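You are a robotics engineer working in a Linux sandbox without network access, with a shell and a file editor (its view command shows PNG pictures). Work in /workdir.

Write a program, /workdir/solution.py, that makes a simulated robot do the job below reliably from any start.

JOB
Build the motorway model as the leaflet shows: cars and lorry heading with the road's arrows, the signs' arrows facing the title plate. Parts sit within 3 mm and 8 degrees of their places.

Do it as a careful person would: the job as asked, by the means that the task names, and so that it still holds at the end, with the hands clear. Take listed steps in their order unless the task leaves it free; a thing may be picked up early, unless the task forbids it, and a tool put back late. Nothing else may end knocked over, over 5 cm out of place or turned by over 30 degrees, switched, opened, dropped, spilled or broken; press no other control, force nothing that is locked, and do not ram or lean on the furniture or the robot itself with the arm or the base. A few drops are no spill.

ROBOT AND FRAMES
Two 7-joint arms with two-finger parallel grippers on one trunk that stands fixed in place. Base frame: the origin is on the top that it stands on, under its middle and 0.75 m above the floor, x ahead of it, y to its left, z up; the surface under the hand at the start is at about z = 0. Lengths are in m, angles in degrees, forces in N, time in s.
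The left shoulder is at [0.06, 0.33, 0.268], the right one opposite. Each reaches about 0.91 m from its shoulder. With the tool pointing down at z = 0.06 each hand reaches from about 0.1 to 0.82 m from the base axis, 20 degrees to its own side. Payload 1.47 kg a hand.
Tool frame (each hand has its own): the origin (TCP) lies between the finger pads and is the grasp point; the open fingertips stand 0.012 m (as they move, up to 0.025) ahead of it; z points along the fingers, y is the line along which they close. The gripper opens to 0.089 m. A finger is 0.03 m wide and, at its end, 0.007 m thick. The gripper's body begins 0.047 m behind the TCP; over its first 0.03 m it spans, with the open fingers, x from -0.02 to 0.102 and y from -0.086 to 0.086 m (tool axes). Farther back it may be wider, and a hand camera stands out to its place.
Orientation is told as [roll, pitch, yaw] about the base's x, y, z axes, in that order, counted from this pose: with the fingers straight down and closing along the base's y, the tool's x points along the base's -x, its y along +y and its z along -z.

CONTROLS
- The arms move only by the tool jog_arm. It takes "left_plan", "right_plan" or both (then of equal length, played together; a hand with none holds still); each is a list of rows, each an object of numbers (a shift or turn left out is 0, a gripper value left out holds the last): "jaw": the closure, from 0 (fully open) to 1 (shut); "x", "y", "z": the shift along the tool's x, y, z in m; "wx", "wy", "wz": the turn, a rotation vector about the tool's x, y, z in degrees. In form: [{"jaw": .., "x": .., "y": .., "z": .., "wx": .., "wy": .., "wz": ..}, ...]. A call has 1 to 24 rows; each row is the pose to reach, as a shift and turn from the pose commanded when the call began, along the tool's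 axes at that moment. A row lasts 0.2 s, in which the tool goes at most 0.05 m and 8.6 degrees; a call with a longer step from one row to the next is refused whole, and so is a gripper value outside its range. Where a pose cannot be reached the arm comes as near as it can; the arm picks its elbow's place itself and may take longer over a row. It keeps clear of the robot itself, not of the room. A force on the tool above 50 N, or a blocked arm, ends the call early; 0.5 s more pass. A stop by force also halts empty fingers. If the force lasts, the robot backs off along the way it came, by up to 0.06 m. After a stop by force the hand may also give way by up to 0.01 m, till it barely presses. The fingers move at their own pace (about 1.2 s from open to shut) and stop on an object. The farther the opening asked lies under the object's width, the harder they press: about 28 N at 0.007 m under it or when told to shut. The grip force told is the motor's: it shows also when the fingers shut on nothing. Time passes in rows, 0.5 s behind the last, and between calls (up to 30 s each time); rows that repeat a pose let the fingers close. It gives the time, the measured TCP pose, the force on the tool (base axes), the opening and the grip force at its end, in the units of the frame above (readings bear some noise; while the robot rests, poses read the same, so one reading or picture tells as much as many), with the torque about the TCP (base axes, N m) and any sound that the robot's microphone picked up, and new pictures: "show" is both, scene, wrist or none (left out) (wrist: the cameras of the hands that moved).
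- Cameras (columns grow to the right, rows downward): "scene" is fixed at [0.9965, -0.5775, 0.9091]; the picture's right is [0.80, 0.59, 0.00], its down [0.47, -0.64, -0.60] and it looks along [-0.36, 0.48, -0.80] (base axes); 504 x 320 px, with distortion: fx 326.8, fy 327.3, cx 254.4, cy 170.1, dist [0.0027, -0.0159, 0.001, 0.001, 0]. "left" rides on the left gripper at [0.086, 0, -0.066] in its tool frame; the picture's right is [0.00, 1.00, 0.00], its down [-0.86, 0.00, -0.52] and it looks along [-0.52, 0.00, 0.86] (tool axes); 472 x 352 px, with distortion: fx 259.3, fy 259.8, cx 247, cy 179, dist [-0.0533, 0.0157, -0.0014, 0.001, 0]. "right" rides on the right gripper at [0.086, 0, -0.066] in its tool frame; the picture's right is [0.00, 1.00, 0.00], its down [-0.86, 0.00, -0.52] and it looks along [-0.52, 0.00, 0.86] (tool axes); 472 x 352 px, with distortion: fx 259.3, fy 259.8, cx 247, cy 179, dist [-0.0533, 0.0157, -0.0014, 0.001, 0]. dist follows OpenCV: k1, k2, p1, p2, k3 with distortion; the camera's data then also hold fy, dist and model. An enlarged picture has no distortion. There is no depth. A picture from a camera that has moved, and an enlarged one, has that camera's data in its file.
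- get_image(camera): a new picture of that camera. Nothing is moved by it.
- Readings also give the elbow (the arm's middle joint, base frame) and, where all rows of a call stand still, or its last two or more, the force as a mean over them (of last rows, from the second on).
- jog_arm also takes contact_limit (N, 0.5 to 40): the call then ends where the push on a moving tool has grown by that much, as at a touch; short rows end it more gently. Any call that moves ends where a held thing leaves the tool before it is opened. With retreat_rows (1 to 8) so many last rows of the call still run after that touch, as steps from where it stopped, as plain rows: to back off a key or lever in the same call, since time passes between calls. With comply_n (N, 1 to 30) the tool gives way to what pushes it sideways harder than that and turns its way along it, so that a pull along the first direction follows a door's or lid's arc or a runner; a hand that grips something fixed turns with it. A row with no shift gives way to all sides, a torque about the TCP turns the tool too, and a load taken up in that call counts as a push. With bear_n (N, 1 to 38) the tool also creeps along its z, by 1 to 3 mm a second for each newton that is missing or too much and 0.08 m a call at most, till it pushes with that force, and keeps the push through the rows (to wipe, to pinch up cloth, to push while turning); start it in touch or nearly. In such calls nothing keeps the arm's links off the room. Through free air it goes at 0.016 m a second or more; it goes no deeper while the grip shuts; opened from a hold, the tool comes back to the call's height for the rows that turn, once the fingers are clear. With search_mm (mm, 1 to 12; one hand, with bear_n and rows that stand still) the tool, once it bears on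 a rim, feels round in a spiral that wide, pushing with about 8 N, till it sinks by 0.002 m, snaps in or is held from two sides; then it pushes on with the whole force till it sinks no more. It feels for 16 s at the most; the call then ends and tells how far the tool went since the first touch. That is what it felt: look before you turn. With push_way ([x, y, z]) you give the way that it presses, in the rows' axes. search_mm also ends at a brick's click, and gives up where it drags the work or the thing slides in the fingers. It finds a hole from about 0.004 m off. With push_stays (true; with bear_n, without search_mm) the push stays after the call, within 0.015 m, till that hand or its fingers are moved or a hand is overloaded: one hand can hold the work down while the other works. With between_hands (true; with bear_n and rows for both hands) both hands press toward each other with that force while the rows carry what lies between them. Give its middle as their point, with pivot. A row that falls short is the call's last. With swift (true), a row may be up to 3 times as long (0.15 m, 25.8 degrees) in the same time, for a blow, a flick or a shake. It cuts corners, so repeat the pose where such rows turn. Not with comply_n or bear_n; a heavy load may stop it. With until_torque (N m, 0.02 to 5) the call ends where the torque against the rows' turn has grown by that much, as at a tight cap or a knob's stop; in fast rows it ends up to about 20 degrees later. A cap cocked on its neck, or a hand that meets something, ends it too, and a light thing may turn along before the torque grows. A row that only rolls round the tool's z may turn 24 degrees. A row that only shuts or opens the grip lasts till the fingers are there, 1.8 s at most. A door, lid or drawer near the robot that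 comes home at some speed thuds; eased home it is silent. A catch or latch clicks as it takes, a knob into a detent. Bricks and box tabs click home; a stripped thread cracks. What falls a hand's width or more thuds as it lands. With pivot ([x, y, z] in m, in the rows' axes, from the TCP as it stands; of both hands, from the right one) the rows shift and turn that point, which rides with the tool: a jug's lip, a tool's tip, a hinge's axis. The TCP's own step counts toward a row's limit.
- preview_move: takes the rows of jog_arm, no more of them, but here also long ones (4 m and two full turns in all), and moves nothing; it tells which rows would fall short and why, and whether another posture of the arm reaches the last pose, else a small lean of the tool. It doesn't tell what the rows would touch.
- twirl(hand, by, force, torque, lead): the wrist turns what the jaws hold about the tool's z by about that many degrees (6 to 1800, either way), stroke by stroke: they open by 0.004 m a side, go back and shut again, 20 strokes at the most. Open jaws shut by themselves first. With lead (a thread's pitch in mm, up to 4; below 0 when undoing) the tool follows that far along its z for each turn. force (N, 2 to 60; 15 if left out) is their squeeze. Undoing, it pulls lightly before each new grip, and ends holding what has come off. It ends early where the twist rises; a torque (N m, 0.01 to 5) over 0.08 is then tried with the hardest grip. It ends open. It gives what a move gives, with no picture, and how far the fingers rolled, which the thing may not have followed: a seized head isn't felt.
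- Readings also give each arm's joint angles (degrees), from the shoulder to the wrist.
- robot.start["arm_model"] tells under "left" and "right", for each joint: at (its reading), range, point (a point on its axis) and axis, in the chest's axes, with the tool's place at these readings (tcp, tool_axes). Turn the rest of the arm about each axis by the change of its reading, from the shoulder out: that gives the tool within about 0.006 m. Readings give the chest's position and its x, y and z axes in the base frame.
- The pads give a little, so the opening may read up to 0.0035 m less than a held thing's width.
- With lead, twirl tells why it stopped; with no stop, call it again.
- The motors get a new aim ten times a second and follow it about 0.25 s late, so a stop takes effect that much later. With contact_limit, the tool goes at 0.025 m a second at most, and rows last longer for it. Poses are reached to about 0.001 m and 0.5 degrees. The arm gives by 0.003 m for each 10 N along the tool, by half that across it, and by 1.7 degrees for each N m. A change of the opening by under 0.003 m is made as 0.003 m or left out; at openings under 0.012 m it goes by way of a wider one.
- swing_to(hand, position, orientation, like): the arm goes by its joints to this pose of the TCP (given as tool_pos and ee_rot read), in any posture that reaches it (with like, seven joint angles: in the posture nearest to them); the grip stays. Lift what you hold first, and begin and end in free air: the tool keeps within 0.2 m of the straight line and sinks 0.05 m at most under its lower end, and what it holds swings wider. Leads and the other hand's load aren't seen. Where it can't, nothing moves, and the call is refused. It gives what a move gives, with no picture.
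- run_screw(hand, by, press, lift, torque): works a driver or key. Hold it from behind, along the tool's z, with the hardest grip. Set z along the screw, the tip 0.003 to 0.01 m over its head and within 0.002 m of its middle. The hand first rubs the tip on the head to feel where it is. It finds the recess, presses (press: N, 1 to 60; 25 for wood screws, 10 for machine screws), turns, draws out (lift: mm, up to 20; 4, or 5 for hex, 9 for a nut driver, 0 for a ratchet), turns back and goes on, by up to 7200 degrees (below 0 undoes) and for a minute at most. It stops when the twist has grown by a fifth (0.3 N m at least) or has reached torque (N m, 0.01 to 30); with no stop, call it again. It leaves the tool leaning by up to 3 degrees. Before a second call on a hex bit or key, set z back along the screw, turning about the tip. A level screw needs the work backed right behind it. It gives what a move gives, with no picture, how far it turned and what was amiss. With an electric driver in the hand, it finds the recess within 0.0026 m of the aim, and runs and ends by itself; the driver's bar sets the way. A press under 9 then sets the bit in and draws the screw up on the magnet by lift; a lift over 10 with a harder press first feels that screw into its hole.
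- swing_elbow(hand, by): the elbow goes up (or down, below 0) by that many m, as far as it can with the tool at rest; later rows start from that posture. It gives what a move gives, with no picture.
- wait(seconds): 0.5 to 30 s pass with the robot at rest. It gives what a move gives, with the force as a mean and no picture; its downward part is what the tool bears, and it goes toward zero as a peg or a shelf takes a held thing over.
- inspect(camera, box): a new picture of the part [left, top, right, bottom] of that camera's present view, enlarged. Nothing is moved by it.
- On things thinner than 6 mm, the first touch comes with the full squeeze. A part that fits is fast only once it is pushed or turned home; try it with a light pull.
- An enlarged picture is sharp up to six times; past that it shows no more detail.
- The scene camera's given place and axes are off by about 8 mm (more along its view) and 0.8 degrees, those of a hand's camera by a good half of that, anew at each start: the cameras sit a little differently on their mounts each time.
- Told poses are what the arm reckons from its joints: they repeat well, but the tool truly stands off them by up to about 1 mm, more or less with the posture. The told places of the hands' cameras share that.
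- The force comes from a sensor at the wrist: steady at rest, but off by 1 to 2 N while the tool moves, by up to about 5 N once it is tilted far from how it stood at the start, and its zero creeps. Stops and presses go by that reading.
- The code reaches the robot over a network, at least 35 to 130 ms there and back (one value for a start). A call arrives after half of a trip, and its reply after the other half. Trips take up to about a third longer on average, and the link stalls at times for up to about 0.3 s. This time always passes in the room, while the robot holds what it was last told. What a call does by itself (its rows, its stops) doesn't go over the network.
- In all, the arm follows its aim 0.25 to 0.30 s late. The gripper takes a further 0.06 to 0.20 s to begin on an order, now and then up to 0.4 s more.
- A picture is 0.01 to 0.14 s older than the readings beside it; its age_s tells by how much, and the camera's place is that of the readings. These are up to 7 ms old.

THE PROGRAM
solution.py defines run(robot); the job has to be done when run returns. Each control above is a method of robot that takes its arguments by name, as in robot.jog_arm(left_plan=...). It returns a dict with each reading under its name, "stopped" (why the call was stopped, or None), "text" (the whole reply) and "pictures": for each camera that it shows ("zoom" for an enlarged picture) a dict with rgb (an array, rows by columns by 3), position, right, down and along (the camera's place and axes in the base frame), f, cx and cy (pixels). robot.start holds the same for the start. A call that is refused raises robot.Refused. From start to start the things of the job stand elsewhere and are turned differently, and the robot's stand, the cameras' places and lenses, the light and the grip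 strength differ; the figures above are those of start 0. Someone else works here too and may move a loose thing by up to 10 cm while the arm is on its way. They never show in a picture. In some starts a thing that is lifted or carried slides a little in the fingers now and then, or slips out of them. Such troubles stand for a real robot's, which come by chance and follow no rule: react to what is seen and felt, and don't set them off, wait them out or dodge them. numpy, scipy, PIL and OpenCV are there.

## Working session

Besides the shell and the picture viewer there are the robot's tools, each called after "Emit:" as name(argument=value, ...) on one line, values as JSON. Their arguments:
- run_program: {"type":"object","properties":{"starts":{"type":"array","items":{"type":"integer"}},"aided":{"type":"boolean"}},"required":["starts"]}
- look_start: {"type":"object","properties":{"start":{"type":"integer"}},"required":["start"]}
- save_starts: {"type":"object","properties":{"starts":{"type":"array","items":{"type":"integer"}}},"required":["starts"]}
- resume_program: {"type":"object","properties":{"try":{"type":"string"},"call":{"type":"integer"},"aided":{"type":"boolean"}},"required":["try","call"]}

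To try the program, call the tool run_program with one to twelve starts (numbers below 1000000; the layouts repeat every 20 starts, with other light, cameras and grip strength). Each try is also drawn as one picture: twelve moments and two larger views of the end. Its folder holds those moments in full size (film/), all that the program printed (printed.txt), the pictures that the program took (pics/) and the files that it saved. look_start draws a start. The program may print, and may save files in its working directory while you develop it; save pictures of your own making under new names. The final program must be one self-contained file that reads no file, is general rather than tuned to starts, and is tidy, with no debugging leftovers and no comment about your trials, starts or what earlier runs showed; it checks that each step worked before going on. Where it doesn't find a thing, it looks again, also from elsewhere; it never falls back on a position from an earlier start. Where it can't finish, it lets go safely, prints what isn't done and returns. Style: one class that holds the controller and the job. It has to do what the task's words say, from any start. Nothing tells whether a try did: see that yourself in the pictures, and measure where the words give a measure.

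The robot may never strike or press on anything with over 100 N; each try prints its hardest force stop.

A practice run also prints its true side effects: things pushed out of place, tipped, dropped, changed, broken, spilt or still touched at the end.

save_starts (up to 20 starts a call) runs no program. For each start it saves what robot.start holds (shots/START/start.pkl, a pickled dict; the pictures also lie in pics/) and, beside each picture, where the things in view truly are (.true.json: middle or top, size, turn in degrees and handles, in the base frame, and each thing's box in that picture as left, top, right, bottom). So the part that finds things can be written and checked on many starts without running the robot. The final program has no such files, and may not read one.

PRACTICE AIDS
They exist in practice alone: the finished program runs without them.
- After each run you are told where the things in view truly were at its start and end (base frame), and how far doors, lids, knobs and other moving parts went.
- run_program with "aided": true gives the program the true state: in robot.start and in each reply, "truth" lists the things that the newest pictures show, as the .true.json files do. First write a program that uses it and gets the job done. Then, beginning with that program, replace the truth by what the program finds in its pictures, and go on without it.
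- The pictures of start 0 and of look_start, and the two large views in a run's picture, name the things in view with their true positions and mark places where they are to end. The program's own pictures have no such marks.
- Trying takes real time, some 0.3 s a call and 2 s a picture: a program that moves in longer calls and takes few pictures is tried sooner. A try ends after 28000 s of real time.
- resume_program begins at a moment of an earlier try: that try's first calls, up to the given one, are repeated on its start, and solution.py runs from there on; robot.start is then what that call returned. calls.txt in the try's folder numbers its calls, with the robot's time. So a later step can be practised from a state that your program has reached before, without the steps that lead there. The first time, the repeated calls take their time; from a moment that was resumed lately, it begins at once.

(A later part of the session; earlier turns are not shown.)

View /workdir/v/a.png

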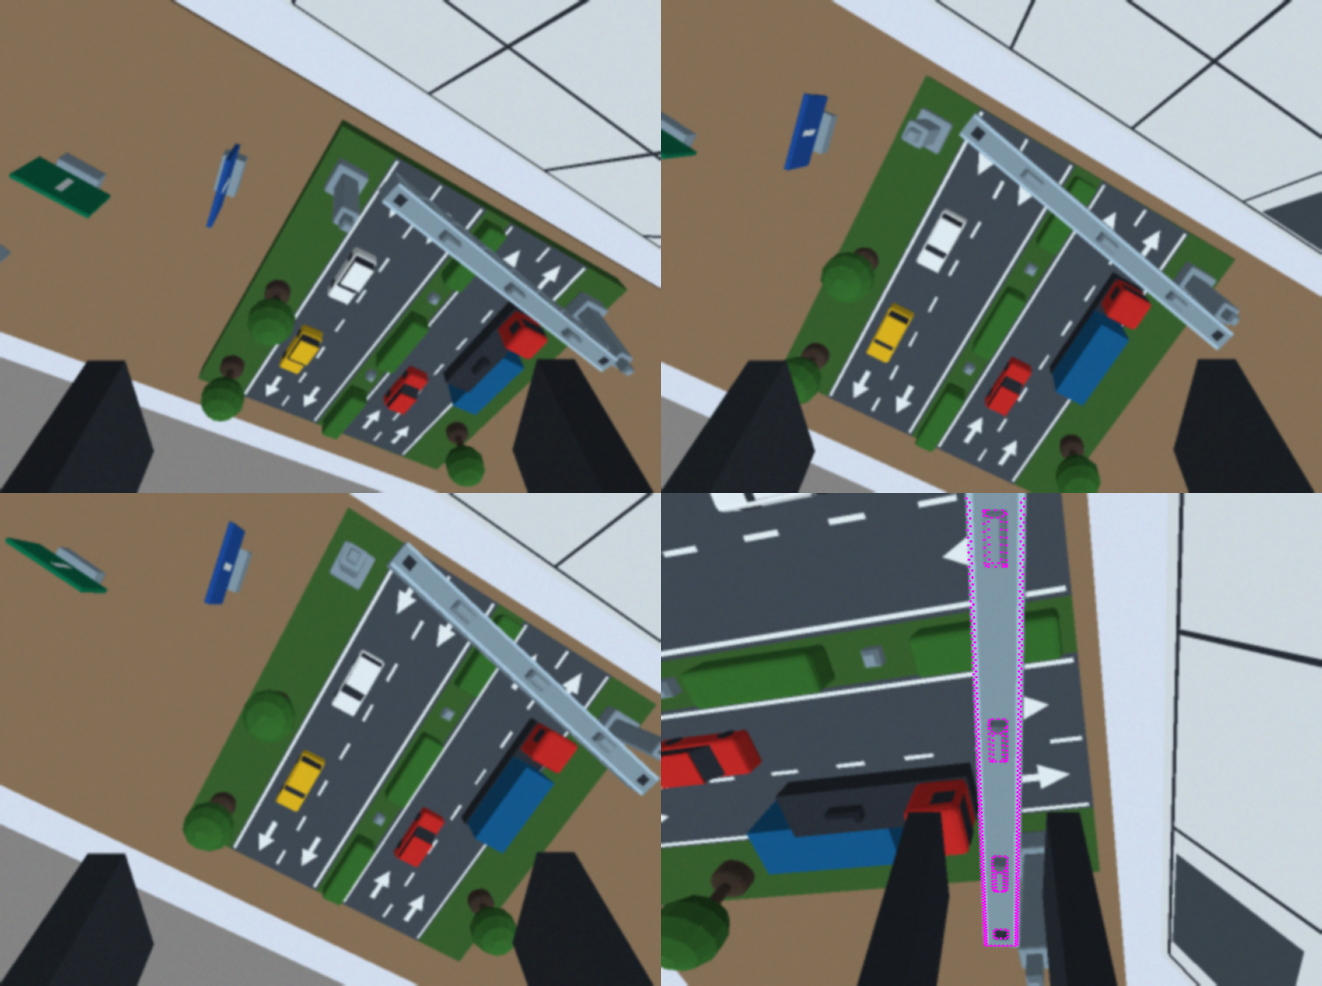

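```bash
cd /workdir && ls && wc -l src/*.py src_017/*.py && diff -r src src_017 | head -300
```

```text
basefit0.pkl
basefit1.pkl
basefit2.pkl
bg.sh
cal.pkl
cl.py
cols2.pkl
cols_009_start20.pkl
cols_009_start23.pkl
colstat.pkl
colstat.py
colstat2.py
dev.py
devcfg.py
e1.py
e2.py
ed.py
endv.py
errs.py
ex1.py
ex2.py
exlib.py
f3.txt
f4.txt
f5.txt
fake.py
fitbase.py
fitbase2.py
fitparts.py
fk
geo.py
leaves.pkl
lg.sh
mk.sh
mont.py
null.pkl
o0.txt
o1.txt
o2.txt
old1
old2
parts.pkl
pics
probe_tail.py
runs
shots
snap
snap_0300
snapsrc
solution.py
src
src_016
src_017
start0
t1.py
t2.py
t3.py
t_arm.py
t_b3.py
t_beam.py
t_beam2.py
t_big.py
t_car.py
t_col.py
t_col2.py
t_drift.py
t_drop.py
t_find.py
t_flip.py
t_hull.py
t_ik.py
t_leaf.py
t_load.py
t_load2.py
t_mark.py
t_null.py
t_route.py
t_scene.py
t_search.py
t_sh.py
t_tree.py
t_tum.py
t_tw.py
t_wrap.py
tail.py
truth.py
v
vw.py
   240 src/a_geom.py
   175 src/b_shapes.py
   171 src/c_vision.py
   281 src/d_search.py
   260 src/e_arms.py
  1014 src/f_builder.py
   240 src_017/a_geom.py
   172 src_017/b_shapes.py
   171 src_017/c_vision.py
   274 src_017/d_search.py
   260 src_017/e_arms.py
  1011 src_017/f_builder.py
  4269 total
diff -r src/b_shapes.py src_017/b_shapes.py
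118,120d117
<     tumbles = [resting(shape, turn("y", tilt) @ turn("z", spin))
<                for tilt in np.arange(22, min(max(angle for _, angle in lying) + 45, 180), 22)
<                for spin in np.arange(0, 359 / folds, 24 / np.sin(np.radians(tilt)))]
122c119
<         shape=shape, folds=folds, turns=turns, holds=holds, rests=rests, tumbles=tumbles, alike=alike,
---
>         shape=shape, folds=folds, turns=turns, holds=holds, rests=rests, alike=alike,
diff -r src/d_search.py src_017/d_search.py
17d16
< SEARCH_STEP = 0.004  # between the spots at which a part is sought
209,214d207
< 
< 
< def likely_poses(shape, rests, spots, views, count):
<     """The likeliest poses of a part on some spots; each of its rests comes with a sweep."""
<     return likeliest([proposal for rest, sweep in rests for proposal in propose(
<         shape, rest, sweep, sift(shape, rest, spots, views, SEARCH_STEP), views, SEARCH_STEP)], count)
diff -r src/f_builder.py src_017/f_builder.py
7a8
> SEARCH_STEP = 0.004
36,37c37,38
<                              pose=None, last=None, place=None, sure=False, fallen=False, since=0,
<                              searches=2, stagings=0) for place in self.places]
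---
>                              pose=None, last=None, place=None, sure=False, since=0, searches=2,
>                              stagings=0) for place in self.places]
603d603
<                 part.fallen |= part.searches >= (2 if part.last is not None else 4)
618c618,619
<             finds = [(found, wanted) for wanted in kinds for found in self.candidates(wanted, bare)]
---
>             finds = [(self.weigh(wanted[0], guess, bare), wanted)
>                      for wanted in kinds for guess in self.guesses(wanted, bare)]
640,643c641,643
<     def candidates(self, parts, views):
<         """Fits for some missing parts of one kind. One that has fallen may lean any way."""
<         part, spots = parts[0], self.bench_spots(parts, SEARCH_STEP)
<         kind, free = part.kind, np.ones(len(spots), bool)
---
>     def guesses(self, parts, views):
>         """Poses at which the views may show some missing parts of one kind."""
>         kind, spots = parts[0].kind, self.bench_spots(parts, SEARCH_STEP)
645,654c645,651
<             free &= box_gap(carry(inverse(other.pose), spots), other.shape.box) > 3 * MM
<         guesses = likely_poses(kind.shape, zip(kind.rests, kind.sweeps), spots[free], views, 12 + 6 * len(parts))
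<         guesses += [other.last for other in parts if other.last is not None]
<         finds = [self.weigh(part, guess, views) for guess in guesses]
<         if any(other.fallen for other in parts) and all(found.score < CERTAIN + 0.1 for found in finds):
<             for guess in likely_poses(kind.shape, product(kind.tumbles, [360]), spots, views, 24):
<                 rough = best_fit(kind.shape, [guess], showing(kind.shape, guess, views), 6, 12, (5, 4, 3, 2))
<                 finds.append(self.weigh(part, rough.pose, views))
<                 finds[-1].score -= 0.06
<         return finds
---
>             spots = spots[box_gap(carry(inverse(other.pose), spots), other.shape.box) > 3 * MM]
>         proposals = []
>         for rest, sweep in zip(kind.rests, kind.sweeps):
>             likely = sift(kind.shape, rest, spots, views, SEARCH_STEP)
>             proposals += propose(kind.shape, rest, sweep, likely, views, SEARCH_STEP)
>         return (likeliest(proposals, 12 + 6 * len(parts))
>                 + [part.last for part in parts if part.last is not None])
855c852
<         arm.load, arm.held, arm.regrip, part.fallen = part, inverse(move.grip), False, False
---
>         arm.load, arm.held, arm.regrip = part, inverse(move.grip), False
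865c862
<             arm.load, part.last, part.fallen = None, arm.pose @ arm.held, True
---
>             arm.load, part.last = None, arm.pose @ arm.held
```

```bash
cd /workdir && cat src/d_search.py
```

```text
# ---------------------------------------------------------------- searching

# Each paint looks like some mix of two colours, give or take a spread in hue.
PAINTS = {
    "grey": ((99, 118, 131), (125, 126, 122), 0.08), "white": ((122, 141, 153), (150, 151, 146), 0.08),
    "dark": ((33, 38, 45), (42, 42, 42), 0.12), "road": ((50, 58, 66), (70, 73, 74), 0.08),
    "grass": ((42, 75, 36), (68, 85, 62), 0.1), "green": ((40, 85, 36), (58, 80, 52), 0.11),
    "red": ((150, 32, 30), (95, 55, 55), 0.14), "yellow": ((170, 140, 25), (135, 120, 60), 0.12),
    "blue": ((22, 58, 122), (74, 100, 145), 0.14), "teal": ((8, 85, 58), (58, 90, 78), 0.13),
    "orange": ((165, 88, 15), (150, 110, 77), 0.13), "brown": ((52, 44, 38), (46, 44, 42), 0.09),
    "azure": ((15, 70, 112), (54, 100, 144), 0.14), "mat": ((76, 71, 60), (160, 122, 80), 0.06),
}
ROAD_HUE = np.array([-0.11, 0.09])
BINS = 8  # directions of edges
SEARCH_STEP = 0.004  # between the spots at which a part is sought


def hue(rgb):
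    logs = np.log(np.asarray(rgb, np.float32) + 8)
    return logs[..., ::2] - logs[..., 1:2]


def swell(image, radius):
    size = 2 * int(radius) + 1
    return cv2.dilate(image, cv2.getStructuringElement(cv2.MORPH_ELLIPSE, (size, size)))


def paint_map(view, paint):
    """How well each pixel agrees with a paint, in per cent."""
    if paint not in view.maps:
        first, second, spread = PAINTS[paint]
        away, way = hue(view.rgb) - view.cast - hue(first), hue(second) - hue(first)
        away -= np.clip(away @ way / (way @ way), 0, 1)[..., None] * way
        misfit = (away ** 2).sum(-1) / spread ** 2
        lighter = np.log((view.rgb.sum(-1, np.float32) + 24) / (sum(first) + 24))
        misfit += (np.maximum(lighter - 0.7, 0) / 0.5) ** 2 * (paint in ("dark", "brown"))
        misfit += (np.maximum(-lighter - 0.8, 0) / 0.3) ** 2
        view.maps[paint] = np.rint(100 * np.exp(-misfit / 2)).astype(np.uint8)
    return view.maps[paint]


def road_cast(base, pose, view):
    """The hue that a camera adds, going by the colour of the road."""
    pixels = visible(base, pose, view, base.skin, base.paint == "road")[1]
    return np.median(sample(np.moveaxis(hue(view.rgb), -1, 0), pixels), axis=1) - ROAD_HUE


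def edge_maps(view, radius):
    """For each direction, how clearly (per cent) an edge runs that way within the radius of each pixel."""
    if radius not in view.maps:
        dx, dy = (cv2.Sobel(view.image, -1, *order, ksize=1) / 2 for order in ((1, 0), (0, 1)))
        double = (dx * dx - dy * dy).sum(-1) + 2j * (dx * dy).sum(-1)
        strength = np.sqrt(np.abs(double)) / (view.image[..., 0] + DARK)
        angle = np.angle(double) / 2
        pixels = np.stack(np.meshgrid(*map(np.arange, strength.shape[::-1])), -1).astype(np.float32)
        normal = np.stack([np.cos(angle), np.sin(angle)], -1).astype(np.float32)
        worth = strength ** 2 / (strength ** 2 + (2 * view.faint) ** 2)
        for side in (1, -1):
            worth *= strength >= cv2.remap(strength, pixels + side * normal, None, cv2.INTER_LINEAR)
        maps = np.array([swell((worth * np.maximum(np.cos(2 * (angle - k * np.pi / BINS)), 0) ** 2)
                               .astype(np.float32), radius) for k in range(BINS)])
        maps = np.array([cv2.GaussianBlur(m, (0, 0), 0.4 * radius) for m in maps])
        maps -= 0.5 * cv2.GaussianBlur(maps.mean(0), (0, 0), 3.0 * radius)
        view.maps[radius] = np.rint(100 * maps).astype(np.int8)
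    return view.maps[radius]


def direction_bins(normals):
    return np.round(np.arctan2(normals[..., 1], normals[..., 0]) * BINS / np.pi).astype(int) % BINS


def sample(image, pixels):
    rows, columns = image.shape[-2:]
    return image[..., np.clip(pixels[..., 1] + 0.5, 0, rows - 1).astype(int),
                 np.clip(pixels[..., 0] + 0.5, 0, columns - 1).astype(int)]


def sees(view, points, border=6):
    """Which points near the table the view shows past what blocks it."""
    if view.clear is None:
        rows, columns = view.image.shape[:2]
        pixels = np.stack(np.meshgrid(np.arange(0, columns, 4), np.arange(0, rows, 4)), -1)
        rays = np.insert((pixels - view.centre) / view.f, 2, 1, -1) @ view.pose[:3, :3].T
        eye = view.pose[:3, 3]
        ground = eye + rays * (eye[2] - 0.025) / np.maximum(-rays[..., 2:], 0.1)
        view.clear = unblocked(ground.reshape(-1, 3), eye, view.blockers).reshape(pixels.shape[:2])
    pixels, depth = project(view, carry(inverse(view.pose), points))
    return in_picture(view, pixels, border) & sample(view.clear, pixels / 4), pixels, depth


def unexplained(line, view, background):
    """Which edge samples do not run along an edge of the shapes behind them."""
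    free = np.ones(len(line.index), bool)
    for other in (outline(shape, pose, view) for shape, pose in background):
        between = line.pixels[:, None] - other.pixels
        free &= ~((np.abs((between * other.normals).sum(-1)) < 2.5)
                  & (np.linalg.norm(between, axis=-1) < 4 * MM * other.gain + 1)
                  & (np.abs(line.normals @ other.normals.T) > 0.95)).any(1)
    return free


def appraise(shape, pose, views, background=()):
    """How well the edges and colours in the views bear out a pose, and how much of it they show.
    Edges that the background explains do not count."""
    edges, colours, share = [], [], 0.0
    for view in views:
        line = outline(shape, pose, view)
        sight = unit((inverse(pose) @ view.pose)[:3, 3] - shape.skin)
        front = (shape.normals * sight).sum(1) > 0.25
        keep, pixels, _ = visible(shape, pose, view, shape.skin, front)
        free = np.flatnonzero(unexplained(line, view, background))
        if len(free) and keep.any():
            radius = int(np.clip(shape.slack * np.median(line.gain), 1, 3))
            found = sample(edge_maps(view, radius), line.pixels)
            edges.append(found[direction_bins(line.normals[free]), free])
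            colours += [sample(paint_map(view, paint), pixels[shape.paint[keep] == paint])
                        for paint in np.unique(shape.paint[keep])]
            share += keep.sum() / front.sum()
    if not edges:
        return Record(edges=0.0, share=0.0, score=0.0)
    edges, colours = np.concatenate(edges).mean() / 100, np.concatenate(colours).mean() / 100
    return Record(edges=edges, share=share, score=max(edges, 0) * np.sqrt(colours))


def match_tile(shape, poses, spots, view, step):
    """Scores the poses, moved to each of some spots that lie close together, in one view."""
    seen = inverse(view.pose) @ frame(spots.mean(0)) @ poses
    eyes = inverse(seen)[:, :3, 3]
    known, pixels, depth = sees(view, np.r_[spots, spots.mean(0)[None]] + middle_of(shape, poses[0]))
    radius = max(int(round(0.7 * step * view.f / depth[-1])), 1)
    rows, columns = view.image.shape[:2]

    def mean(maps, layers, points, shown):
        shown[:, 0] = True
        pose, index = np.nonzero(shown)
        at = np.round(project(view, carry(seen, points))[0][pose, index]).astype(np.int32)
        moved = np.round(pixels[:-1] - pixels[-1]).astype(np.int32)
        u, v = (at[:, 0] + moved[:, :1]).clip(0, columns - 1), (at[:, 1] + moved[:, 1:]).clip(0, rows - 1)
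        values = maps.take((layers[pose, index].astype(np.int32) * rows + v) * columns + u)
        counts = shown.sum(1)
        return np.add.reduceat(values, np.cumsum(counts) - counts, 1, np.float32) / counts / 100

    shown, points, across = facing_edges(shape, eyes, slice(None, None, len(shape.points) // 200 + 1))
    edges = mean(edge_maps(view, radius), direction_bins(across @ seen[:, :3, :3].swapaxes(1, 2)),
                 points, shown)
    some = slice(None, None, len(shape.skin) // 80 + 1)
    paints, layers = np.unique(shape.paint[some], return_inverse=True)
    shown = (shape.normals[some] * unit(eyes[:, None] - shape.skin[some])).sum(-1) > 0.25
    colours = mean(np.array([paint_map(view, paint) for paint in paints]),
                   np.broadcast_to(layers, shown.shape), shape.skin[some], shown)
    return known[:-1, None] * np.maximum(edges, 0) * np.sqrt(colours), known[:-1]


def sift(shape, rest, spots, views, step):
    """The spots where the views show the shape's main colour, and edges near by."""
    paints, counts = np.unique(shape.paint, return_counts=True)
    votes, looks = np.zeros(len(spots)), np.zeros(len(spots))
    for view in views:
        known, pixels, depth = sees(view, spots + middle_of(shape, rest))
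        if known.any():
            scale = view.f / np.median(depth[known])
            painted = swell(paint_map(view, paints[counts.argmax()]), 1.3 * step * scale + 1)
            width = 2 * int((0.5 * np.median(shape.size) + step) * scale) + 1
            lively = cv2.dilate(edge_maps(view, 1).max(0).astype(np.int16), np.ones((width, width)))
            votes += known * sample((painted > 40) & (lively > 45), pixels)
            looks += known
    return spots[votes > 0.49 * looks]


def propose(shape, rest, sweep, spots, views, step):
    """Likely poses with their scores: the shape at rest on one of the spots, which are a step
    apart, and turned by up to the sweep (degrees)."""
    radius = np.linalg.norm(carry(rest, shape.corners)[:, :2], axis=1).max()
    count = int(np.ceil(np.radians(sweep) * radius / (1.5 * step))) + 1
    poses = turn("z", np.arange(count) * sweep / count) @ rest
    tiles = np.unique(np.floor(spots[:, :2] / (9 * step)), axis=0, return_inverse=True)[1].ravel()
    known, _, depths = map(np.array, zip(*[sees(view, spots + middle_of(shape, rest)) for view in views]))
    detail = known * np.array([[view.f] for view in views]) / depths
    found = []
    for tile in (tiles == k for k in np.unique(tiles)):
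        results = [match_tile(shape, poses, spots[tile], views[k], step)
                   for k in np.argsort(-detail[:, tile].sum(1))[:2] if known[k, tile].any()]
        if results:
            scores = sum(r[0] for r in results) / (sum(r[1] for r in results)[:, None] + 0.3)
            for sector in np.array_split(np.arange(count), min(count, max(sweep // 90, 1))):
                pose = sector[scores[:, sector].max(0).argmax()]
                spot = scores[:, pose].argmax()
                found.append((scores[spot, pose], frame(spots[tile][spot]) @ poses[pose]))
    return found


def best_fit(shape, guesses, views, millimetres, degrees, spreads, parent=np.eye(4)):
    """The best of the fits from some guesses, with its score. The guesses may be off by so much
    along and about the parent's axes; the first is preferred a little."""
    results = []
    for guess in guesses:
        weights = trust(millimetres, degrees, inverse(parent) @ guess)
        found = fit(shape, guess, views, guess, weights, spreads)
        verdict = appraise(shape, found.pose, views)
        found.score, found.share = verdict.score, verdict.share
        results.append(found)
    return max(results, key=lambda found: found.score + 0.02 * (found is results[0]))


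def likeliest(proposals, count):
    return [pose for _, pose in sorted(proposals, key=lambda proposal: -proposal[0])[:count]]


def likely_poses(shape, rests, spots, views, count):
    """The likeliest poses of a part on some spots; each of its rests comes with a sweep."""
    return likeliest([proposal for rest, sweep in rests for proposal in propose(
        shape, rest, sweep, sift(shape, rest, spots, views, SEARCH_STEP), views, SEARCH_STEP)], count)


def seek(shape, rest, sweep, spots, views, step):
    """The best fit of a large thing that rests on one of the spots, in views that may be some
    millimetres off."""
    guesses = likeliest(propose(shape, rest, sweep, spots, views, step), 8)
    return best_fit(shape, guesses or [frame(spots.mean(0)) @ rest], views, (15, 15, 8), (0.7, 0.7, 5),
                    step / MM * np.array([1.2, 0.9, 0.6, 0.4, 0.3]))


def levelled(rest, pose):
    """The nearest pose that is the rest, shifted and turned on the level."""
    upright = pose @ inverse(rest)
    return shift(*upright[:2, 3]) @ turn("z", heading(upright)) @ rest


def overlap(one, pose, other, other_pose):
    """The share of one shape's skin that lies in or on another shape."""
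    points = carry(inverse(other_pose) @ pose, one.skin[::3])
    return np.any([inside(planes, points, 1.5 * MM) for planes in other.planes], axis=0).mean()


def clash(one, pose, other, other_pose):
    """Whether two shapes take up the same room."""
    return max(overlap(one, pose, other, other_pose), overlap(other, other_pose, one, pose)) > 0.1


def mark_sighting(kind, pose, views):
    """How unevenly bright the line of a kind's mark is, if the views show that it is there;
    -1 if they show that it is not; else 0."""
    if not kind.mark:
        return 0
    start, end = kind.mark.corners
    across = np.cross(unit(end - start), kind.mark.normal) * MM
    points = np.concatenate([np.linspace(start, end, 45) + k * across for k in (-1.5, 0, 1.5)])
    best, uneven = 0.6, np.nan
    for view in views:
        sight = (inverse(pose) @ view.pose)[:3, 3] - points.mean(0)
        facing = unit(sight) @ kind.mark.normal
        detail = facing * view.f * MM / np.linalg.norm(sight)
        if facing < 0.4 or detail < best:
            continue
        found = best_fit(kind.shape, [pose], [view], 1, 0.5, (1.5, 0.8, 0.5))
        keep, pixels, _ = visible(kind.shape, found.pose, view, points, np.ones(len(points), bool))
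        if found.score > 0.33 and keep.all():
            light = sample(view.image[..., 0], pixels).reshape(3, -1).mean(0)
            light = np.convolve(light, np.array([1, 2, 3, 3, 2, 1]) / 12, "valid")
            shading = np.linspace(light[:3].mean(), light[-3:].mean(), len(light))
            best, uneven = detail, np.ptp(light - shading) / (light.mean() + DARK)
    return uneven if uneven > 0.26 and best > 0.85 else -1 if uneven < 0.16 else 0


def open_ways(kind, fits, views):
    """Of the fits of a part each way round, those that the views leave open, the best first; and
    the normals of the faces that have yet to be seen to tell them apart."""
    fits = sorted(fits, key=lambda found: -found.score - 0.03 * found.pose[2, 2])
    if not kind.mark:
        fits = [found for found in fits if found.score > fits[0].score - 0.09]
        return fits, [side * fits[0].pose[:3, 0] for side in (1, -1) if len(fits) > 1]
    fits = [found for found in fits if found.score > fits[0].score - 0.15]
    marks = [mark_sighting(kind, found.pose, views) for found in fits]
    if max(marks) > 0:
        return [fits[np.argmax(marks)]], []
    unseen = [found for found, mark in zip(fits, marks) if mark == 0]
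    normals = [found.pose[:3, :3] @ kind.mark.normal for found in unseen]
    return (sorted(unseen or fits, key=lambda found: -round(found.pose[2, 2])),
            [normal for normal in normals if normal[2] > -0.5])
```

```bash
cd /workdir && sed -n 1,520p src/f_builder.py
```

```text
# ---------------------------------------------------------------- the job

MAT_TOP, BASE_TOP = 0.006, 0.022
OVER_PARTS, OVER_ALL = 0.11, 0.31  # heights that clear any loose part, and anything on the bench
FOUND, CERTAIN = 0.36, 0.47  # scores at which a fit is believed, and believed without a search
SEARCH_REACH = (0.12, 0.3) + (2.0,) * 5  # how far from its last place a lost part is sought, in turn
SIGHTINGS = 4  # sightings of the base that have to agree to tell how a camera sits
TRIES = 18  # moves that one place may take
MARGIN = 0.008  # the room that is wished round the gripper at a grip
HOVER = 0.012  # how far over its peg a part is lined up
SEATED = 0.0062  # a part that stays higher than this stands on top of its peg
PRESS = 9.0  # enough to push a part home, too little to drag the base along
BENCH_DEPTH = 0.7  # how far back from the middle of the mat there is room for the elbows
OTHER_ARM = np.array([[(-0.1, 0.19, 0.0), (0.21, 0.7, 0.7)]])  # the room that the left arm is parked in
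LEAFLET_BULK = np.array([[(-0.212, 0.0, -0.15), (0.212, 0.304, 0.0)]])  # the board and its stand
OPEN_BENCH = np.array([[(-0.2, -0.48, -1.0), (0.42, 0.48, 1.0)],  # round the mat, in its axes
                       [(-0.32, -0.36, -1.0), (0.0, 0.48, 1.0)]])


class Builder:
    """The two arms, what is known about the bench, and the job.

    A step that goes wrong raises InterruptedError and is planned afresh from what is then seen;
    RuntimeError ends the job."""

    def __init__(self, robot):
        self.robot = robot
        self.arms = [arm_model(robot.start, name) for name in HANDS]
        self.read(robot.start)
        kinds = kit()
        self.places = [Record(name=name, pose=shift(x * MM, y * MM, z * MM) @ turn("z", angle),
                              part=None, tries=0) for step in STEPS for name, x, y, z, angle in step]
        self.parts = [Record(name=place.name, kind=kinds[place.name], shape=kinds[place.name].shape,
                             pose=None, last=None, place=None, sure=False, fallen=False, since=0,
                             searches=2, stagings=0) for place in self.places]
        self.base = Record(shape=model_base([]), rest=shift(z=BASE_TOP), pose=None,
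                           pegged=model_base(base_pegs()), pegs=build(base_pegs()))
        self.mat = Record(shape=work_mat(), rest=shift(z=MAT_TOP), pose=None)
        self.leaflet = Record(shape=leaflet(), pose=None)
        self.leaflet.rest = turn("z", 90) @ resting(self.leaflet.shape, turn("x", 60))
        self.covariance = np.kron(np.eye(3), doubt(6, 0.6))  # of the base and the two lenses
        self.views, self.pictures = [], 0
        self.bumps = []  # where a tool met something that is not on the map
        self.lowest = OVER_ALL

    def run(self):
        try:
            self.get_bearings()
            while place := self.next_place():
                place.tries += 1
                if place.tries > TRIES:
                    raise RuntimeError(f"the {place.name} does not get to its place")
                self.attempt(self.work_on, place)
        except RuntimeError as trouble:
            print("Giving up:", trouble)
        self.finish()

    def attempt(self, step, *arguments):
        try:
            step(*arguments)
            return True
        except (InterruptedError, ValueError, self.robot.Refused) as trouble:
            print("Setback:", trouble)
            return False

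    def insist(self, step, *arguments):
        if not any(self.attempt(step, *arguments) for _ in range(4)):
            raise RuntimeError(f"cannot {step.__name__.replace('_', ' ')}")

    def next_place(self):
        """The first empty place; the finished model is looked over before there is none."""
        if all(place.part for place in self.places):
            self.insist(self.look_model_over)
        for place in self.places[::-1]:
            if place.part and not place.part.sure and not self.holder():
                self.attempt(self.check_seat, place.part)
        return next((place for place in self.places if not place.part), None)

    def work_on(self, place):
        """One move towards filling a place."""
        if not self.holder():
            self.find_missing(place)
            for part in self.loose():
                if part.name == place.name and not part.sure:
                    self.identify(part)
        move = self.plan(place)
        if not move.arm:
            if self.holder():
                self.put_aside(self.holder())
            for part in self.loose():
                if part.name == place.name:
                    part.sure, part.since = False, self.pictures
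            raise InterruptedError(f"no way to bring the {place.name}")
        if not move.arm.load:
            self.pick(move)
        if move.place:
            self.put_in_place(move)
        else:
            self.put_down(move)

    def finish(self):
        """Lets go of what is held, clears the hands and tells what is not done."""
        for _ in range(3):
            if self.holder():
                self.attempt(self.put_aside, self.holder())
        if self.mat.pose is not None:
            for arm in self.arms * 2:
                self.attempt(self.park, arm)
        empty = [place.name for place in self.places if not place.part]
        print("Not in place: " + ", ".join(empty) if empty else "The model is built.")

    # ------------------------------------------------------------ what is known

    def holder(self):
        return next((arm for arm in self.arms if arm.load), None)

    def standing(self, but=None):
        return [part for part in self.parts if part.pose is not None and part is not but]

    def loose(self):
        return [part for part in self.standing() if not part.place]

    def missing(self):
        return [part for part in self.parts
                if part.pose is None and all(arm.load is not part for arm in self.arms)]

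    def take_off_map(self, part):
        """Notes that a loose part is no longer where it stood."""
        part.last, part.pose, part.searches = part.pose, None, 0

    def set_base(self, pose):
        """Notes where the base is, and so the parts on it."""
        for part in self.standing():
            if part.place:
                part.pose = pose @ inverse(self.base.pose) @ part.pose
        self.base.pose = pose

    def floor(self, points):
        """The height of the base, the mat or the bench under each point."""
        height = np.zeros(points.shape[:-1])
        for thing in (self.mat, self.base):
            over = np.abs(carry(inverse(thing.pose), points)[..., :2]) < thing.shape.size[:2] / 2
            height[over.all(-1)] = thing.rest[2, 3]
        return height

    def off_mat(self, points):
        return box_gap(carry(inverse(self.mat.pose), points * [1, 1, 0]), self.mat.shape.box)

    def obstacles(self, but=None):
        return [(thing.shape, thing.pose) for thing in (self.leaflet, *self.standing(but))
                if thing.pose is not None]

    # ------------------------------------------------------------ moving

    def read(self, reply):
        """Takes in the readings; tells why the call was stopped, if it was."""
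        for arm in self.arms:
            turned = Rotation.from_euler("xyz", reply[f"{arm.name}_ee_rot"], degrees=True)
            arm.pose = frame(reply[f"{arm.name}_tool_pos"], turned.as_matrix()) @ DOWN
            arm.joints = np.radians(reply[f"{arm.name}_joint angles"])
            arm.opening = reply[f"{arm.name}_grip_width"]
        return reply["stopped"]

    def arrive(self, arm, target, reply):
        """Takes in the reply to a move, and notes the aim from which the next rows count."""
        stopped = self.read(reply)
        distance, angle = apart(target, arm.pose)
        there = not stopped and distance < 2 * MM and angle < 1.5
        arm.aim = nudged(target, 0.35 * offset(target, arm.pose)) if there else arm.pose
        return stopped

    def play(self, arm, rows, **options):
        return self.robot.jog_arm(**{f"{arm.name}_plan": rows}, **options)

    def jog(self, arm, poses, stride=0.04, **options):
        """Leads the tool through some poses; tells why it was stopped, if it was."""
        steps = in_steps(arm.aim, poses, stride)
        for some in np.split(steps, range(23, len(steps), 23)):
            rows = offset(arm.aim, some) * np.repeat([1, 180 / np.pi], 3)
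            rows = [dict(zip(("x", "y", "z", "wx", "wy", "wz"), row)) for row in rows.tolist()]
            if stopped := self.arrive(arm, some[-1], self.play(arm, rows, **options)):
                return stopped
        return None

    def swing(self, arm, way):
        """Follows rows of joint angles; tells why it was stopped, if it was."""
        tools = forward(arm, way)[0]
        turned = Rotation.from_matrix((tools[-1] @ DOWN)[:3, :3]).as_euler("xyz", degrees=True)
        try:
            return self.arrive(arm, tools[-1], self.robot.swing_to(
                hand=arm.name, position=tools[-1, :3, 3].tolist(), orientation=turned.tolist(),
                like=np.degrees(way[-1]).tolist()))
        except self.robot.Refused as refusal:
            return self.jog(arm, tools) if np.ptp(way[:, 2]) < 0.3 else str(refusal)

    def open_to(self, arm, opening):
        if abs(arm.opening - opening) > 3 * MM:
            self.read(self.play(arm, [{"jaw": float(np.clip(1 - opening / FULL_OPENING, 0, 1))}]))

    def elbow_room(self, arm, joints):
        """The share of the wished distance from the wall and the leaflet that the arm's links keep.
        Till the leaflet is found, the bracket of the upper arm has to point backwards."""
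        balls = links(arm, joints)
        to_wall = balls[..., 0].min(1) - LINK_RADIUS - (self.mat.pose[0, 3] - BENCH_DEPTH)
        if self.leaflet.pose is None:
            return np.minimum(to_wall / 0.05, (50 - np.abs(np.degrees(joints[:, 0]) - 55)) / 10)
        to_board = box_gap(carry(inverse(self.leaflet.pose), balls), self.leaflet.shape.box).min(1)
        return np.minimum(to_wall / 0.05, (to_board - LINK_RADIUS) / 0.02)

    def stance(self, arm, tools, back, near=None, twist=0.0):
        """Joint angles for tool poses, with their strain and elbow room. These count also where
        the tool is drawn back so far."""
        joints, strain = reach(arm, tools, near, np.radians(twist))
        share = self.elbow_room(arm, joints)
        if back:
            drawn, extra = reach(arm, tools @ shift(z=-back), joints)
            strain += 0.5 * extra + 8 * (drawn - joints)[:, 4] ** 2
            share = np.minimum(share, self.elbow_room(arm, drawn))
        return joints, strain, share

    def posture(self, arm, tools, back):
        """The best stance for each tool pose; the upper arm is twisted where it would else be
        cramped."""
        joints, strain, share = self.stance(arm, tools, back)
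        for twist, extra in TWISTS:
            rows = np.flatnonzero(np.isfinite(strain) & (shortfall(share) > extra))
            if len(rows):
                other, cost, spare = self.stance(arm, tools[rows], back, twist=twist)
                better = cost + extra + shortfall(spare) < strain[rows] + shortfall(share[rows])
                rows = rows[better]
                joints[rows], strain[rows], share[rows] = other[better], cost[better] + extra, spare[better]
        return joints, strain, share

    def room(self, arm, tools, joints, boxes, wish, but=None):
        """The share of the wished distance from all things that the arm keeps at each pose. The
        load counts unless it is the part to leave out."""
        load = carry(tools, cargo(arm, but))
        points = np.concatenate([carry(tools, lattice(boxes)), load], 1)
        gaps = [box_gap(carry(inverse(thing.pose), points), thing.shape.box)
                for thing in (self.mat, self.base)]
        share = np.min(gaps + [points[..., 2]], axis=(0, 2)) / (wish - 5 * MM)
        mirror = [1, -np.sign(arm.points[0, 1]), 1]
        share = np.minimum(share, box_gap(points * mirror, OTHER_ARM).min(1) / 0.04)
        if self.leaflet.pose is not None:
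            gap = box_gap(carry(inverse(self.leaflet.pose), points), LEAFLET_BULK).min(1)
            share = np.min([share, gap / (wish + 0.02), self.elbow_room(arm, joints)], axis=0)
        things = [(part.shape, part.pose) for part in self.standing(but)]
        for shape, pose in things + [(self.base.pegs, self.base.pose)]:
            seen = inverse(tools) @ pose
            near = gripper_gap(middle_of(shape, seen), boxes) < np.linalg.norm(shape.size) / 2 + wish
            if near.any():
                gap = gripper_gap(carry(seen[near], shape.cloud), boxes).min(1)
                share[near] = np.minimum(share[near], gap / wish)
            gap = box_gap(carry(inverse(pose), load), shape.box).min(1, initial=np.inf)
            share = np.minimum(share, gap / wish)
        return share

    def straying(self, tools, boxes):
        """How far the gripper gets from the mat while it is low, to where other things may stand."""
        points = carry(tools, lattice(boxes)[::3])
        beyond = box_gap(carry(inverse(self.mat.pose), points), OPEN_BENCH)
        return np.minimum(beyond, np.maximum(OVER_ALL - points[..., 2], 0)).max(1)

    def hardship(self, arm, tools, boxes, wish, but=None, back=0.0, near=None):
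        """The cost of each tool pose, infinite if it cannot be taken or drawn back from so far,
        and its joint angles, which may have to be near some others."""
        joints, cost, elbow = (self.posture(arm, tools, back) if near is None else
                               self.stance(arm, tools, back, near))
        for failed in arm.failures:
            distance, angle = apart(failed, tools)
            cost += 4 * np.exp(-(distance / 0.12) ** 2 - (angle / 25) ** 2)
        for bump in self.bumps:
            cost += 30 * np.exp(-(np.linalg.norm(tools[:, :3, 3] - bump, axis=1) / 0.07) ** 2)
        fine = np.flatnonzero(np.isfinite(cost))
        if len(fine):
            share = np.minimum(elbow[fine], self.room(arm, tools[fine], joints[fine], boxes, wish, but))
            cost[fine] += (np.where(share > 0.25, shortfall(share), np.inf)
                           + (self.straying(tools[fine], boxes) / 0.06) ** 2)
        return cost, joints

    def effort(self, arm, tools):
        """The cost of being at each of some poses in free air, and its joint angles."""
        boxes = gripper(arm.opening)
        cost, joints = self.hardship(arm, tools, boxes, 0.03)
        cost[(tools[:, 2, 3] < self.lowest + 0.02) | (self.straying(tools, boxes) > 0.02)] = np.inf
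        return cost + 10 * shortfall(self.elbow_room(arm, joints)), joints

    def easiest(self, arms, tools, costs):
        """The arm and the index of the tool pose for which the costs and the effort are least."""
        cheap, totals = np.argsort(costs)[:400], []
        for arm in arms:
            effort, joints = self.effort(arm, tools[cheap])
            totals.append(costs[cheap] + effort + 0.2 * np.abs(joints - arm.joints).max(1) + arm.parked)
        if not np.isfinite(np.min(totals)):
            raise InterruptedError("no pose to go to")
        which, best = np.unravel_index(np.argmin(totals), np.shape(totals))
        return arms[which], cheap[best]

    def ascent(self, arm, pose, joints, level):
        """The best way from a pose up to where all that the arm carries is above a level: straight
        up, or bending in towards the shoulder."""
        boxes = gripper(arm.opening)
        rise = max(level - carry(pose, np.r_[lattice(boxes), cargo(arm)])[:, 2].min(), 0)
        inward = unit((arm.points[0] - pose[:3, 3]) * [1, 1, 0])
        done = np.linspace(0, 1, 3 + int(rise / 0.03))[1:, None]
        best = Record(cost=np.inf)
        for pull in (0, 0.06, 0.14, 0.24):
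            if best.cost > 6 * pull:
                tools = frame(rise * UP * done * (2 - done) + pull * inward * done ** 2) @ pose
                way, strain = reach(arm, tools, joints)
                share = self.room(arm, tools, way, boxes, 0.01)
                cost = (6 * pull + strain.max() ** 0.5 + shortfall(share).mean()
                        + 2 * np.abs(way - joints)[:, 4].max() ** 2)
                if cost < best.cost:
                    best = Record(cost=cost, tools=tools if rise + pull > 0.004 else [], joints=way[-1])
        return best

    def route(self, arm, goal, joints):
        """The lowest good way to a pose with its joint angles: an ascent, swings and a descent.
        Half way, the upper arm may lean forward, to keep the elbow off the wall."""
        boxes = gripper(arm.opening)
        best = Record(cost=np.inf)
        for lean, level in product((0, 0.45), np.arange(self.lowest, 0.42, 0.055)):
            cost = 8 * level + 4 * lean
            if best.cost < cost:
                continue
            up, down = self.ascent(arm, arm.pose, arm.joints, level), self.ascent(arm, goal, joints, level)
            cost += up.cost + down.cost
            if cost < best.cost:
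                change = np.abs(up.joints - down.joints)
                middle = (up.joints + down.joints) / 2 + [0, lean, 0, -lean, 0, 0, 0]
                count = 2 + 2 * int(change.max() / 0.35)
                way = np.r_[np.linspace(up.joints, middle, count), np.linspace(middle, down.joints, count)]
                tools = forward(arm, way)[0]
                share = self.room(arm, tools, way, boxes, 0.03)
                astray = self.straying(tools, boxes).max()
                cost += 5 * shortfall(share.min()) + max(astray / 0.02 - 1, 0) ** 2
                if cost < best.cost and share.min() > min(0.45, share[0], share[-1]) - 0.05:
                    swings = 2 + 2 * int(change[0] / 2.6) if lean else 1 + int(change[0] / 1.3)
                    best = Record(cost=cost, up=up.tools, ways=np.array_split(way, swings), down=down.tools)
        return best

    def travel(self, arm, goal, onward=None):
        """Takes the tool to a pose, with the other arm out of the way. The arm takes the posture
        that suits the pose to which it is to go on."""
        for other in self.arms:
            if other is not arm:
                self.park(other)
        arm.parked = False
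        self.move_to(arm, goal, onward)

    def move_to(self, arm, goal, onward=None):
        final, back = (goal, 0) if onward is None else (onward, DRAW_BACK)
        joints = reach(arm, goal[None], self.posture(arm, final[None], back)[0])[0][0]
        route = self.route(arm, goal, joints)
        stopped = "no free way"
        if np.isfinite(route.cost):
            stopped = self.jog(arm, route.up) if len(route.up) else None
            if not stopped and len(route.up) and np.abs(arm.joints - route.ways[0][0]).max() > 0.4:
                return self.move_to(arm, goal, onward)
            for way in route.ways:
                stopped = stopped or self.swing(arm, way)
            if np.abs(arm.joints - route.ways[-1][-1]).max() > 0.8:
                stopped = stopped or "it took another posture"
            if len(route.down) and not stopped:
                stopped = self.descend(arm, [*route.down[-2::-1], goal], final)
        distance, angle = apart(arm.pose, goal)
        if stopped or distance > 0.008 or angle > 4:
            if arm.load:
                self.check_load(arm, self.picture(arm))
            arm.failures.append(final)
            raise InterruptedError(f"the {arm.name} arm did not get there: {stopped or 'it fell short'}")

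    def descend(self, arm, poses, final):
        """Comes down through some poses: with care where other things may stand, and never again
        where one is met. Tells why the tool was stopped, if it was."""
        if self.straying(np.array(poses[-1:]), gripper(arm.opening))[0] < 0.01:
            return self.jog(arm, poses)
        stopped = self.jog(arm, poses, contact_limit=9)
        if stopped:
            self.bumps += [arm.pose[:3, 3], final[:3, 3]]
            self.jog(arm, [shift(z=0.02) @ arm.pose])
        return stopped

    def park(self, arm):
        """Puts the hand high up on its own side."""
        if not arm.parked:
            outward = turn("z", np.array([50, 30, 10]) * np.sign(arm.points[0, 1]))[:, None]
            tools = frame(arm.points[0]) @ outward @ shift(0.3, 0, 0.16) @ turn("z", range(0, 360, 15))
            tools = tools.reshape(-1, 4, 4) @ DOWN
            best = tools[self.easiest([arm], tools, np.repeat([0, 0.7, 2], 24))[1]]
            self.move_to(arm, best)
            arm.parked = True

    # ------------------------------------------------------------ looking

    def picture(self, arm, zoom=1.0):
        """A view from the hand's camera, once the arm is at rest."""
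        self.read(self.robot.wait(seconds=0.5))
        middle = np.array(self.robot.start["pictures"][arm.name]["rgb"].shape[1::-1]) / 2
        box = np.r_[middle - middle / zoom, middle + middle / zoom].tolist()
        reply = (self.robot.inspect(camera=arm.name, box=box) if zoom > 1 else
                 self.robot.get_image(camera=arm.name))
        view = develop(reply["pictures"]["zoom" if zoom > 1 else arm.name], arm.cast)
        view.arm, view.tool, view.number = arm, arm.pose, self.pictures
        view.pose = arm.pose @ arm.mount @ arm.lens
        view.blockers = [(fingers(round(arm.opening / MM)), arm.pose)]
        if arm.load:
            view.blockers.append((arm.load.shape, arm.pose @ arm.held))
        for older in self.views:
            older.maps.clear()
        self.views, self.pictures = self.views[-39:] + [view], self.pictures + 1
        return view

    def staged(self, view, but=None):
        """The view with all that is known to stand in it, but one part."""
        return with_blockers(view, view.blockers + self.obstacles(but))

    def look(self, arms, tools, costs, zoom):
        """A view from the cheapest of some tool poses; each may have a zoom of its own."""
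        arm, best = self.easiest(arms, tools, costs)
        self.travel(arm, tools[best])
        return self.picture(arm, np.broadcast_to(zoom, len(tools))[best])

    def look_at(self, part, normals):
        """A close view of a part, as square as may be onto a face with one of these normals."""
        middle = middle_of(part.shape, part.pose)
        tools = viewpoints(middle, (0.2, 0.27, 0.34, 0.41), (10, 35, 50))
        sights = (tools @ shift(*CAMERA))[:, :3, 3] - middle
        facing, distances = (unit(sights) @ np.transpose(normals)).max(1), np.linalg.norm(sights, axis=1)
        clear = unblocked(middle + sights, middle, self.obstacles(part)) & (facing > 0.45)
        costs = np.where(clear, 4 * (1 - facing) + 5 * distances + self.likeness(tools) / 3, np.inf)
        return self.look(self.arms, tools, costs, np.maximum(distances / 0.15, 1.7))

    def likeness(self, tools):
        """A cost for seeing much the same as in the last few views."""
        cost = np.zeros(len(tools))
        for view in self.views[-3:]:
            distance, angle = apart(view.tool, tools)
            cost += 3 * np.maximum(1 - angle / 110, 0) * (distance < 0.4)
        return cost

    def get_bearings(self):
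        """Finds the base, the mat and the leaflet, and how the cameras sit on the hands."""
        self.insist(self.scan_scene)
        self.insist(self.find_leaflet)
        for arm in sorted(self.arms, key=self.base_distance):
            for _ in range(4 * SIGHTINGS):
                if arm.sightings < SIGHTINGS:
                    self.insist(self.sight_base, arm)
        found = best_fit(self.leaflet.shape, [self.leaflet.pose], self.views, (10, 10, 3),
                         (0.2, 0.2, 3), (6, 4, 2))
        self.leaflet.pose = levelled(self.leaflet.rest, found.pose)
        self.fit_mat([shift(x=x) for x in (0, 0.03, -0.03, 0.06, -0.06, 0.09, -0.09)])

    def base_distance(self, arm):
        return np.linalg.norm(arm.points[0] - self.base.pose[:3, 3])

    def scan_scene(self):
        """Rough places of the base and the mat from the scene camera."""
        reply = self.robot.get_image(camera="scene") if self.pictures else self.robot.start
        views, self.pictures = [develop(reply["pictures"]["scene"])], self.pictures + 1
        spots = grid((0.52, 0, 0), (0.25, 0.6), 0.008)
        found = seek(self.base.shape, self.base.rest, 180, spots, views, 0.008)
        if found.score < 0.25:
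            raise InterruptedError("the scene camera does not show the base")
        self.base.pose = levelled(self.base.rest, found.pose)
        spots = grid(self.base.pose[:3, 3] * [1, 1, 0], (0.07, 0.15), 0.012)
        found = seek(self.mat.shape, turn("z", -20) @ self.mat.rest, 40, spots, views, 0.012)
        self.mat.pose = levelled(self.mat.rest, found.pose)

    def fit_mat(self, shifts):
        """Finds the mat's edges in the hands' views, setting out from some shifts of its pose."""
        found = best_fit(self.mat.shape, self.mat.pose @ np.array(shifts),
                         [self.staged(view) for view in self.views], (30, 30, 1), (0.1, 0.1, 4),
                         (16, 10, 6, 3, 1.5))
        self.mat.pose = levelled(self.mat.rest, found.pose)

    def find_leaflet(self):
        """Looks back from high up for the leaflet, which stands behind the mat and faces it."""
        behind = (self.mat.pose @ shift(x=-0.3))[:3, 3] * [1, 1, 0]
        tools = viewpoints(behind + 0.13 * UP, 0.42, (20, 30, 40))
        backward = tools[:, :3, 0] @ self.mat.pose[:3, 0]
        view = self.look(self.arms, tools, self.likeness(tools) - 3 * backward ** 3, 1.0)
        found = seek(self.leaflet.shape, turn("z", heading(self.mat.pose) - 30) @ self.leaflet.rest, 60,
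                     grid(behind, (0.12, 0.25), 0.01), [view], 0.01)
        if found.score < 0.25:
            raise InterruptedError("the leaflet is not to be seen")
        self.leaflet.pose, self.lowest = levelled(self.leaflet.rest, found.pose), OVER_PARTS

    def sight_base(self, arm):
        """Finds the base in a new view, and learns from it how the camera sits and tints."""
        if not arm.load:
            self.open_to(arm, FULL_OPENING)
        middle = self.base.pose[:3, 3]
        tools = viewpoints(middle, (0.28, 0.38), (0, 15, 30, 45))
        costs = self.likeness(tools) + 10 * np.linalg.norm(tools[:, :3, 3] - middle, axis=1)
        view = self.look([arm], tools, costs, 1.0)
        views, spots = [self.staged(view)], grid(middle * [1, 1, 0], 0.13, 0.007)
        rough = seek(self.base.shape, self.base.rest, 180, spots, views, 0.007)
        along_road = rough.pose @ frame(grid(0, (0, 0.06), 0.007))
        rough = best_fit(self.base.shape, [self.base.pose, *along_road], views, 5, 1, (4, 3, 2, 1, 0.6))
        fits = [best_fit(self.base.pegged, [rough.pose @ way], views, 5, 1, (3, 2, 1, 0.5, 0.4))
                for way in turn("z", (0, 180))]
        if any(place.part for place in self.places):
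            found = min(fits, key=lambda found: apart(self.base.pose, found.pose)[1])
        else:
            found = max(fits, key=lambda found: appraise(self.base.pegs, found.pose, views).edges)
        if found.support < 0.6:
            raise InterruptedError("the base is not to be seen")
        self.calibrate(view, found)
        arm.cast += (road_cast(self.base.shape, found.pose, views[0]) - arm.cast) / arm.sightings

    def calibrate(self, view, found):
        """Updates the poses of the base and the lenses by a sighting, as a Kalman filter does. One
        that disagrees puts the base in doubt, and also a lens that is not yet well known."""
        lever = adjoint(inverse(found.pose) @ view.pose)
        slope = np.hstack([np.eye(6)] + [-lever * (arm is view.arm) for arm in self.arms])
```

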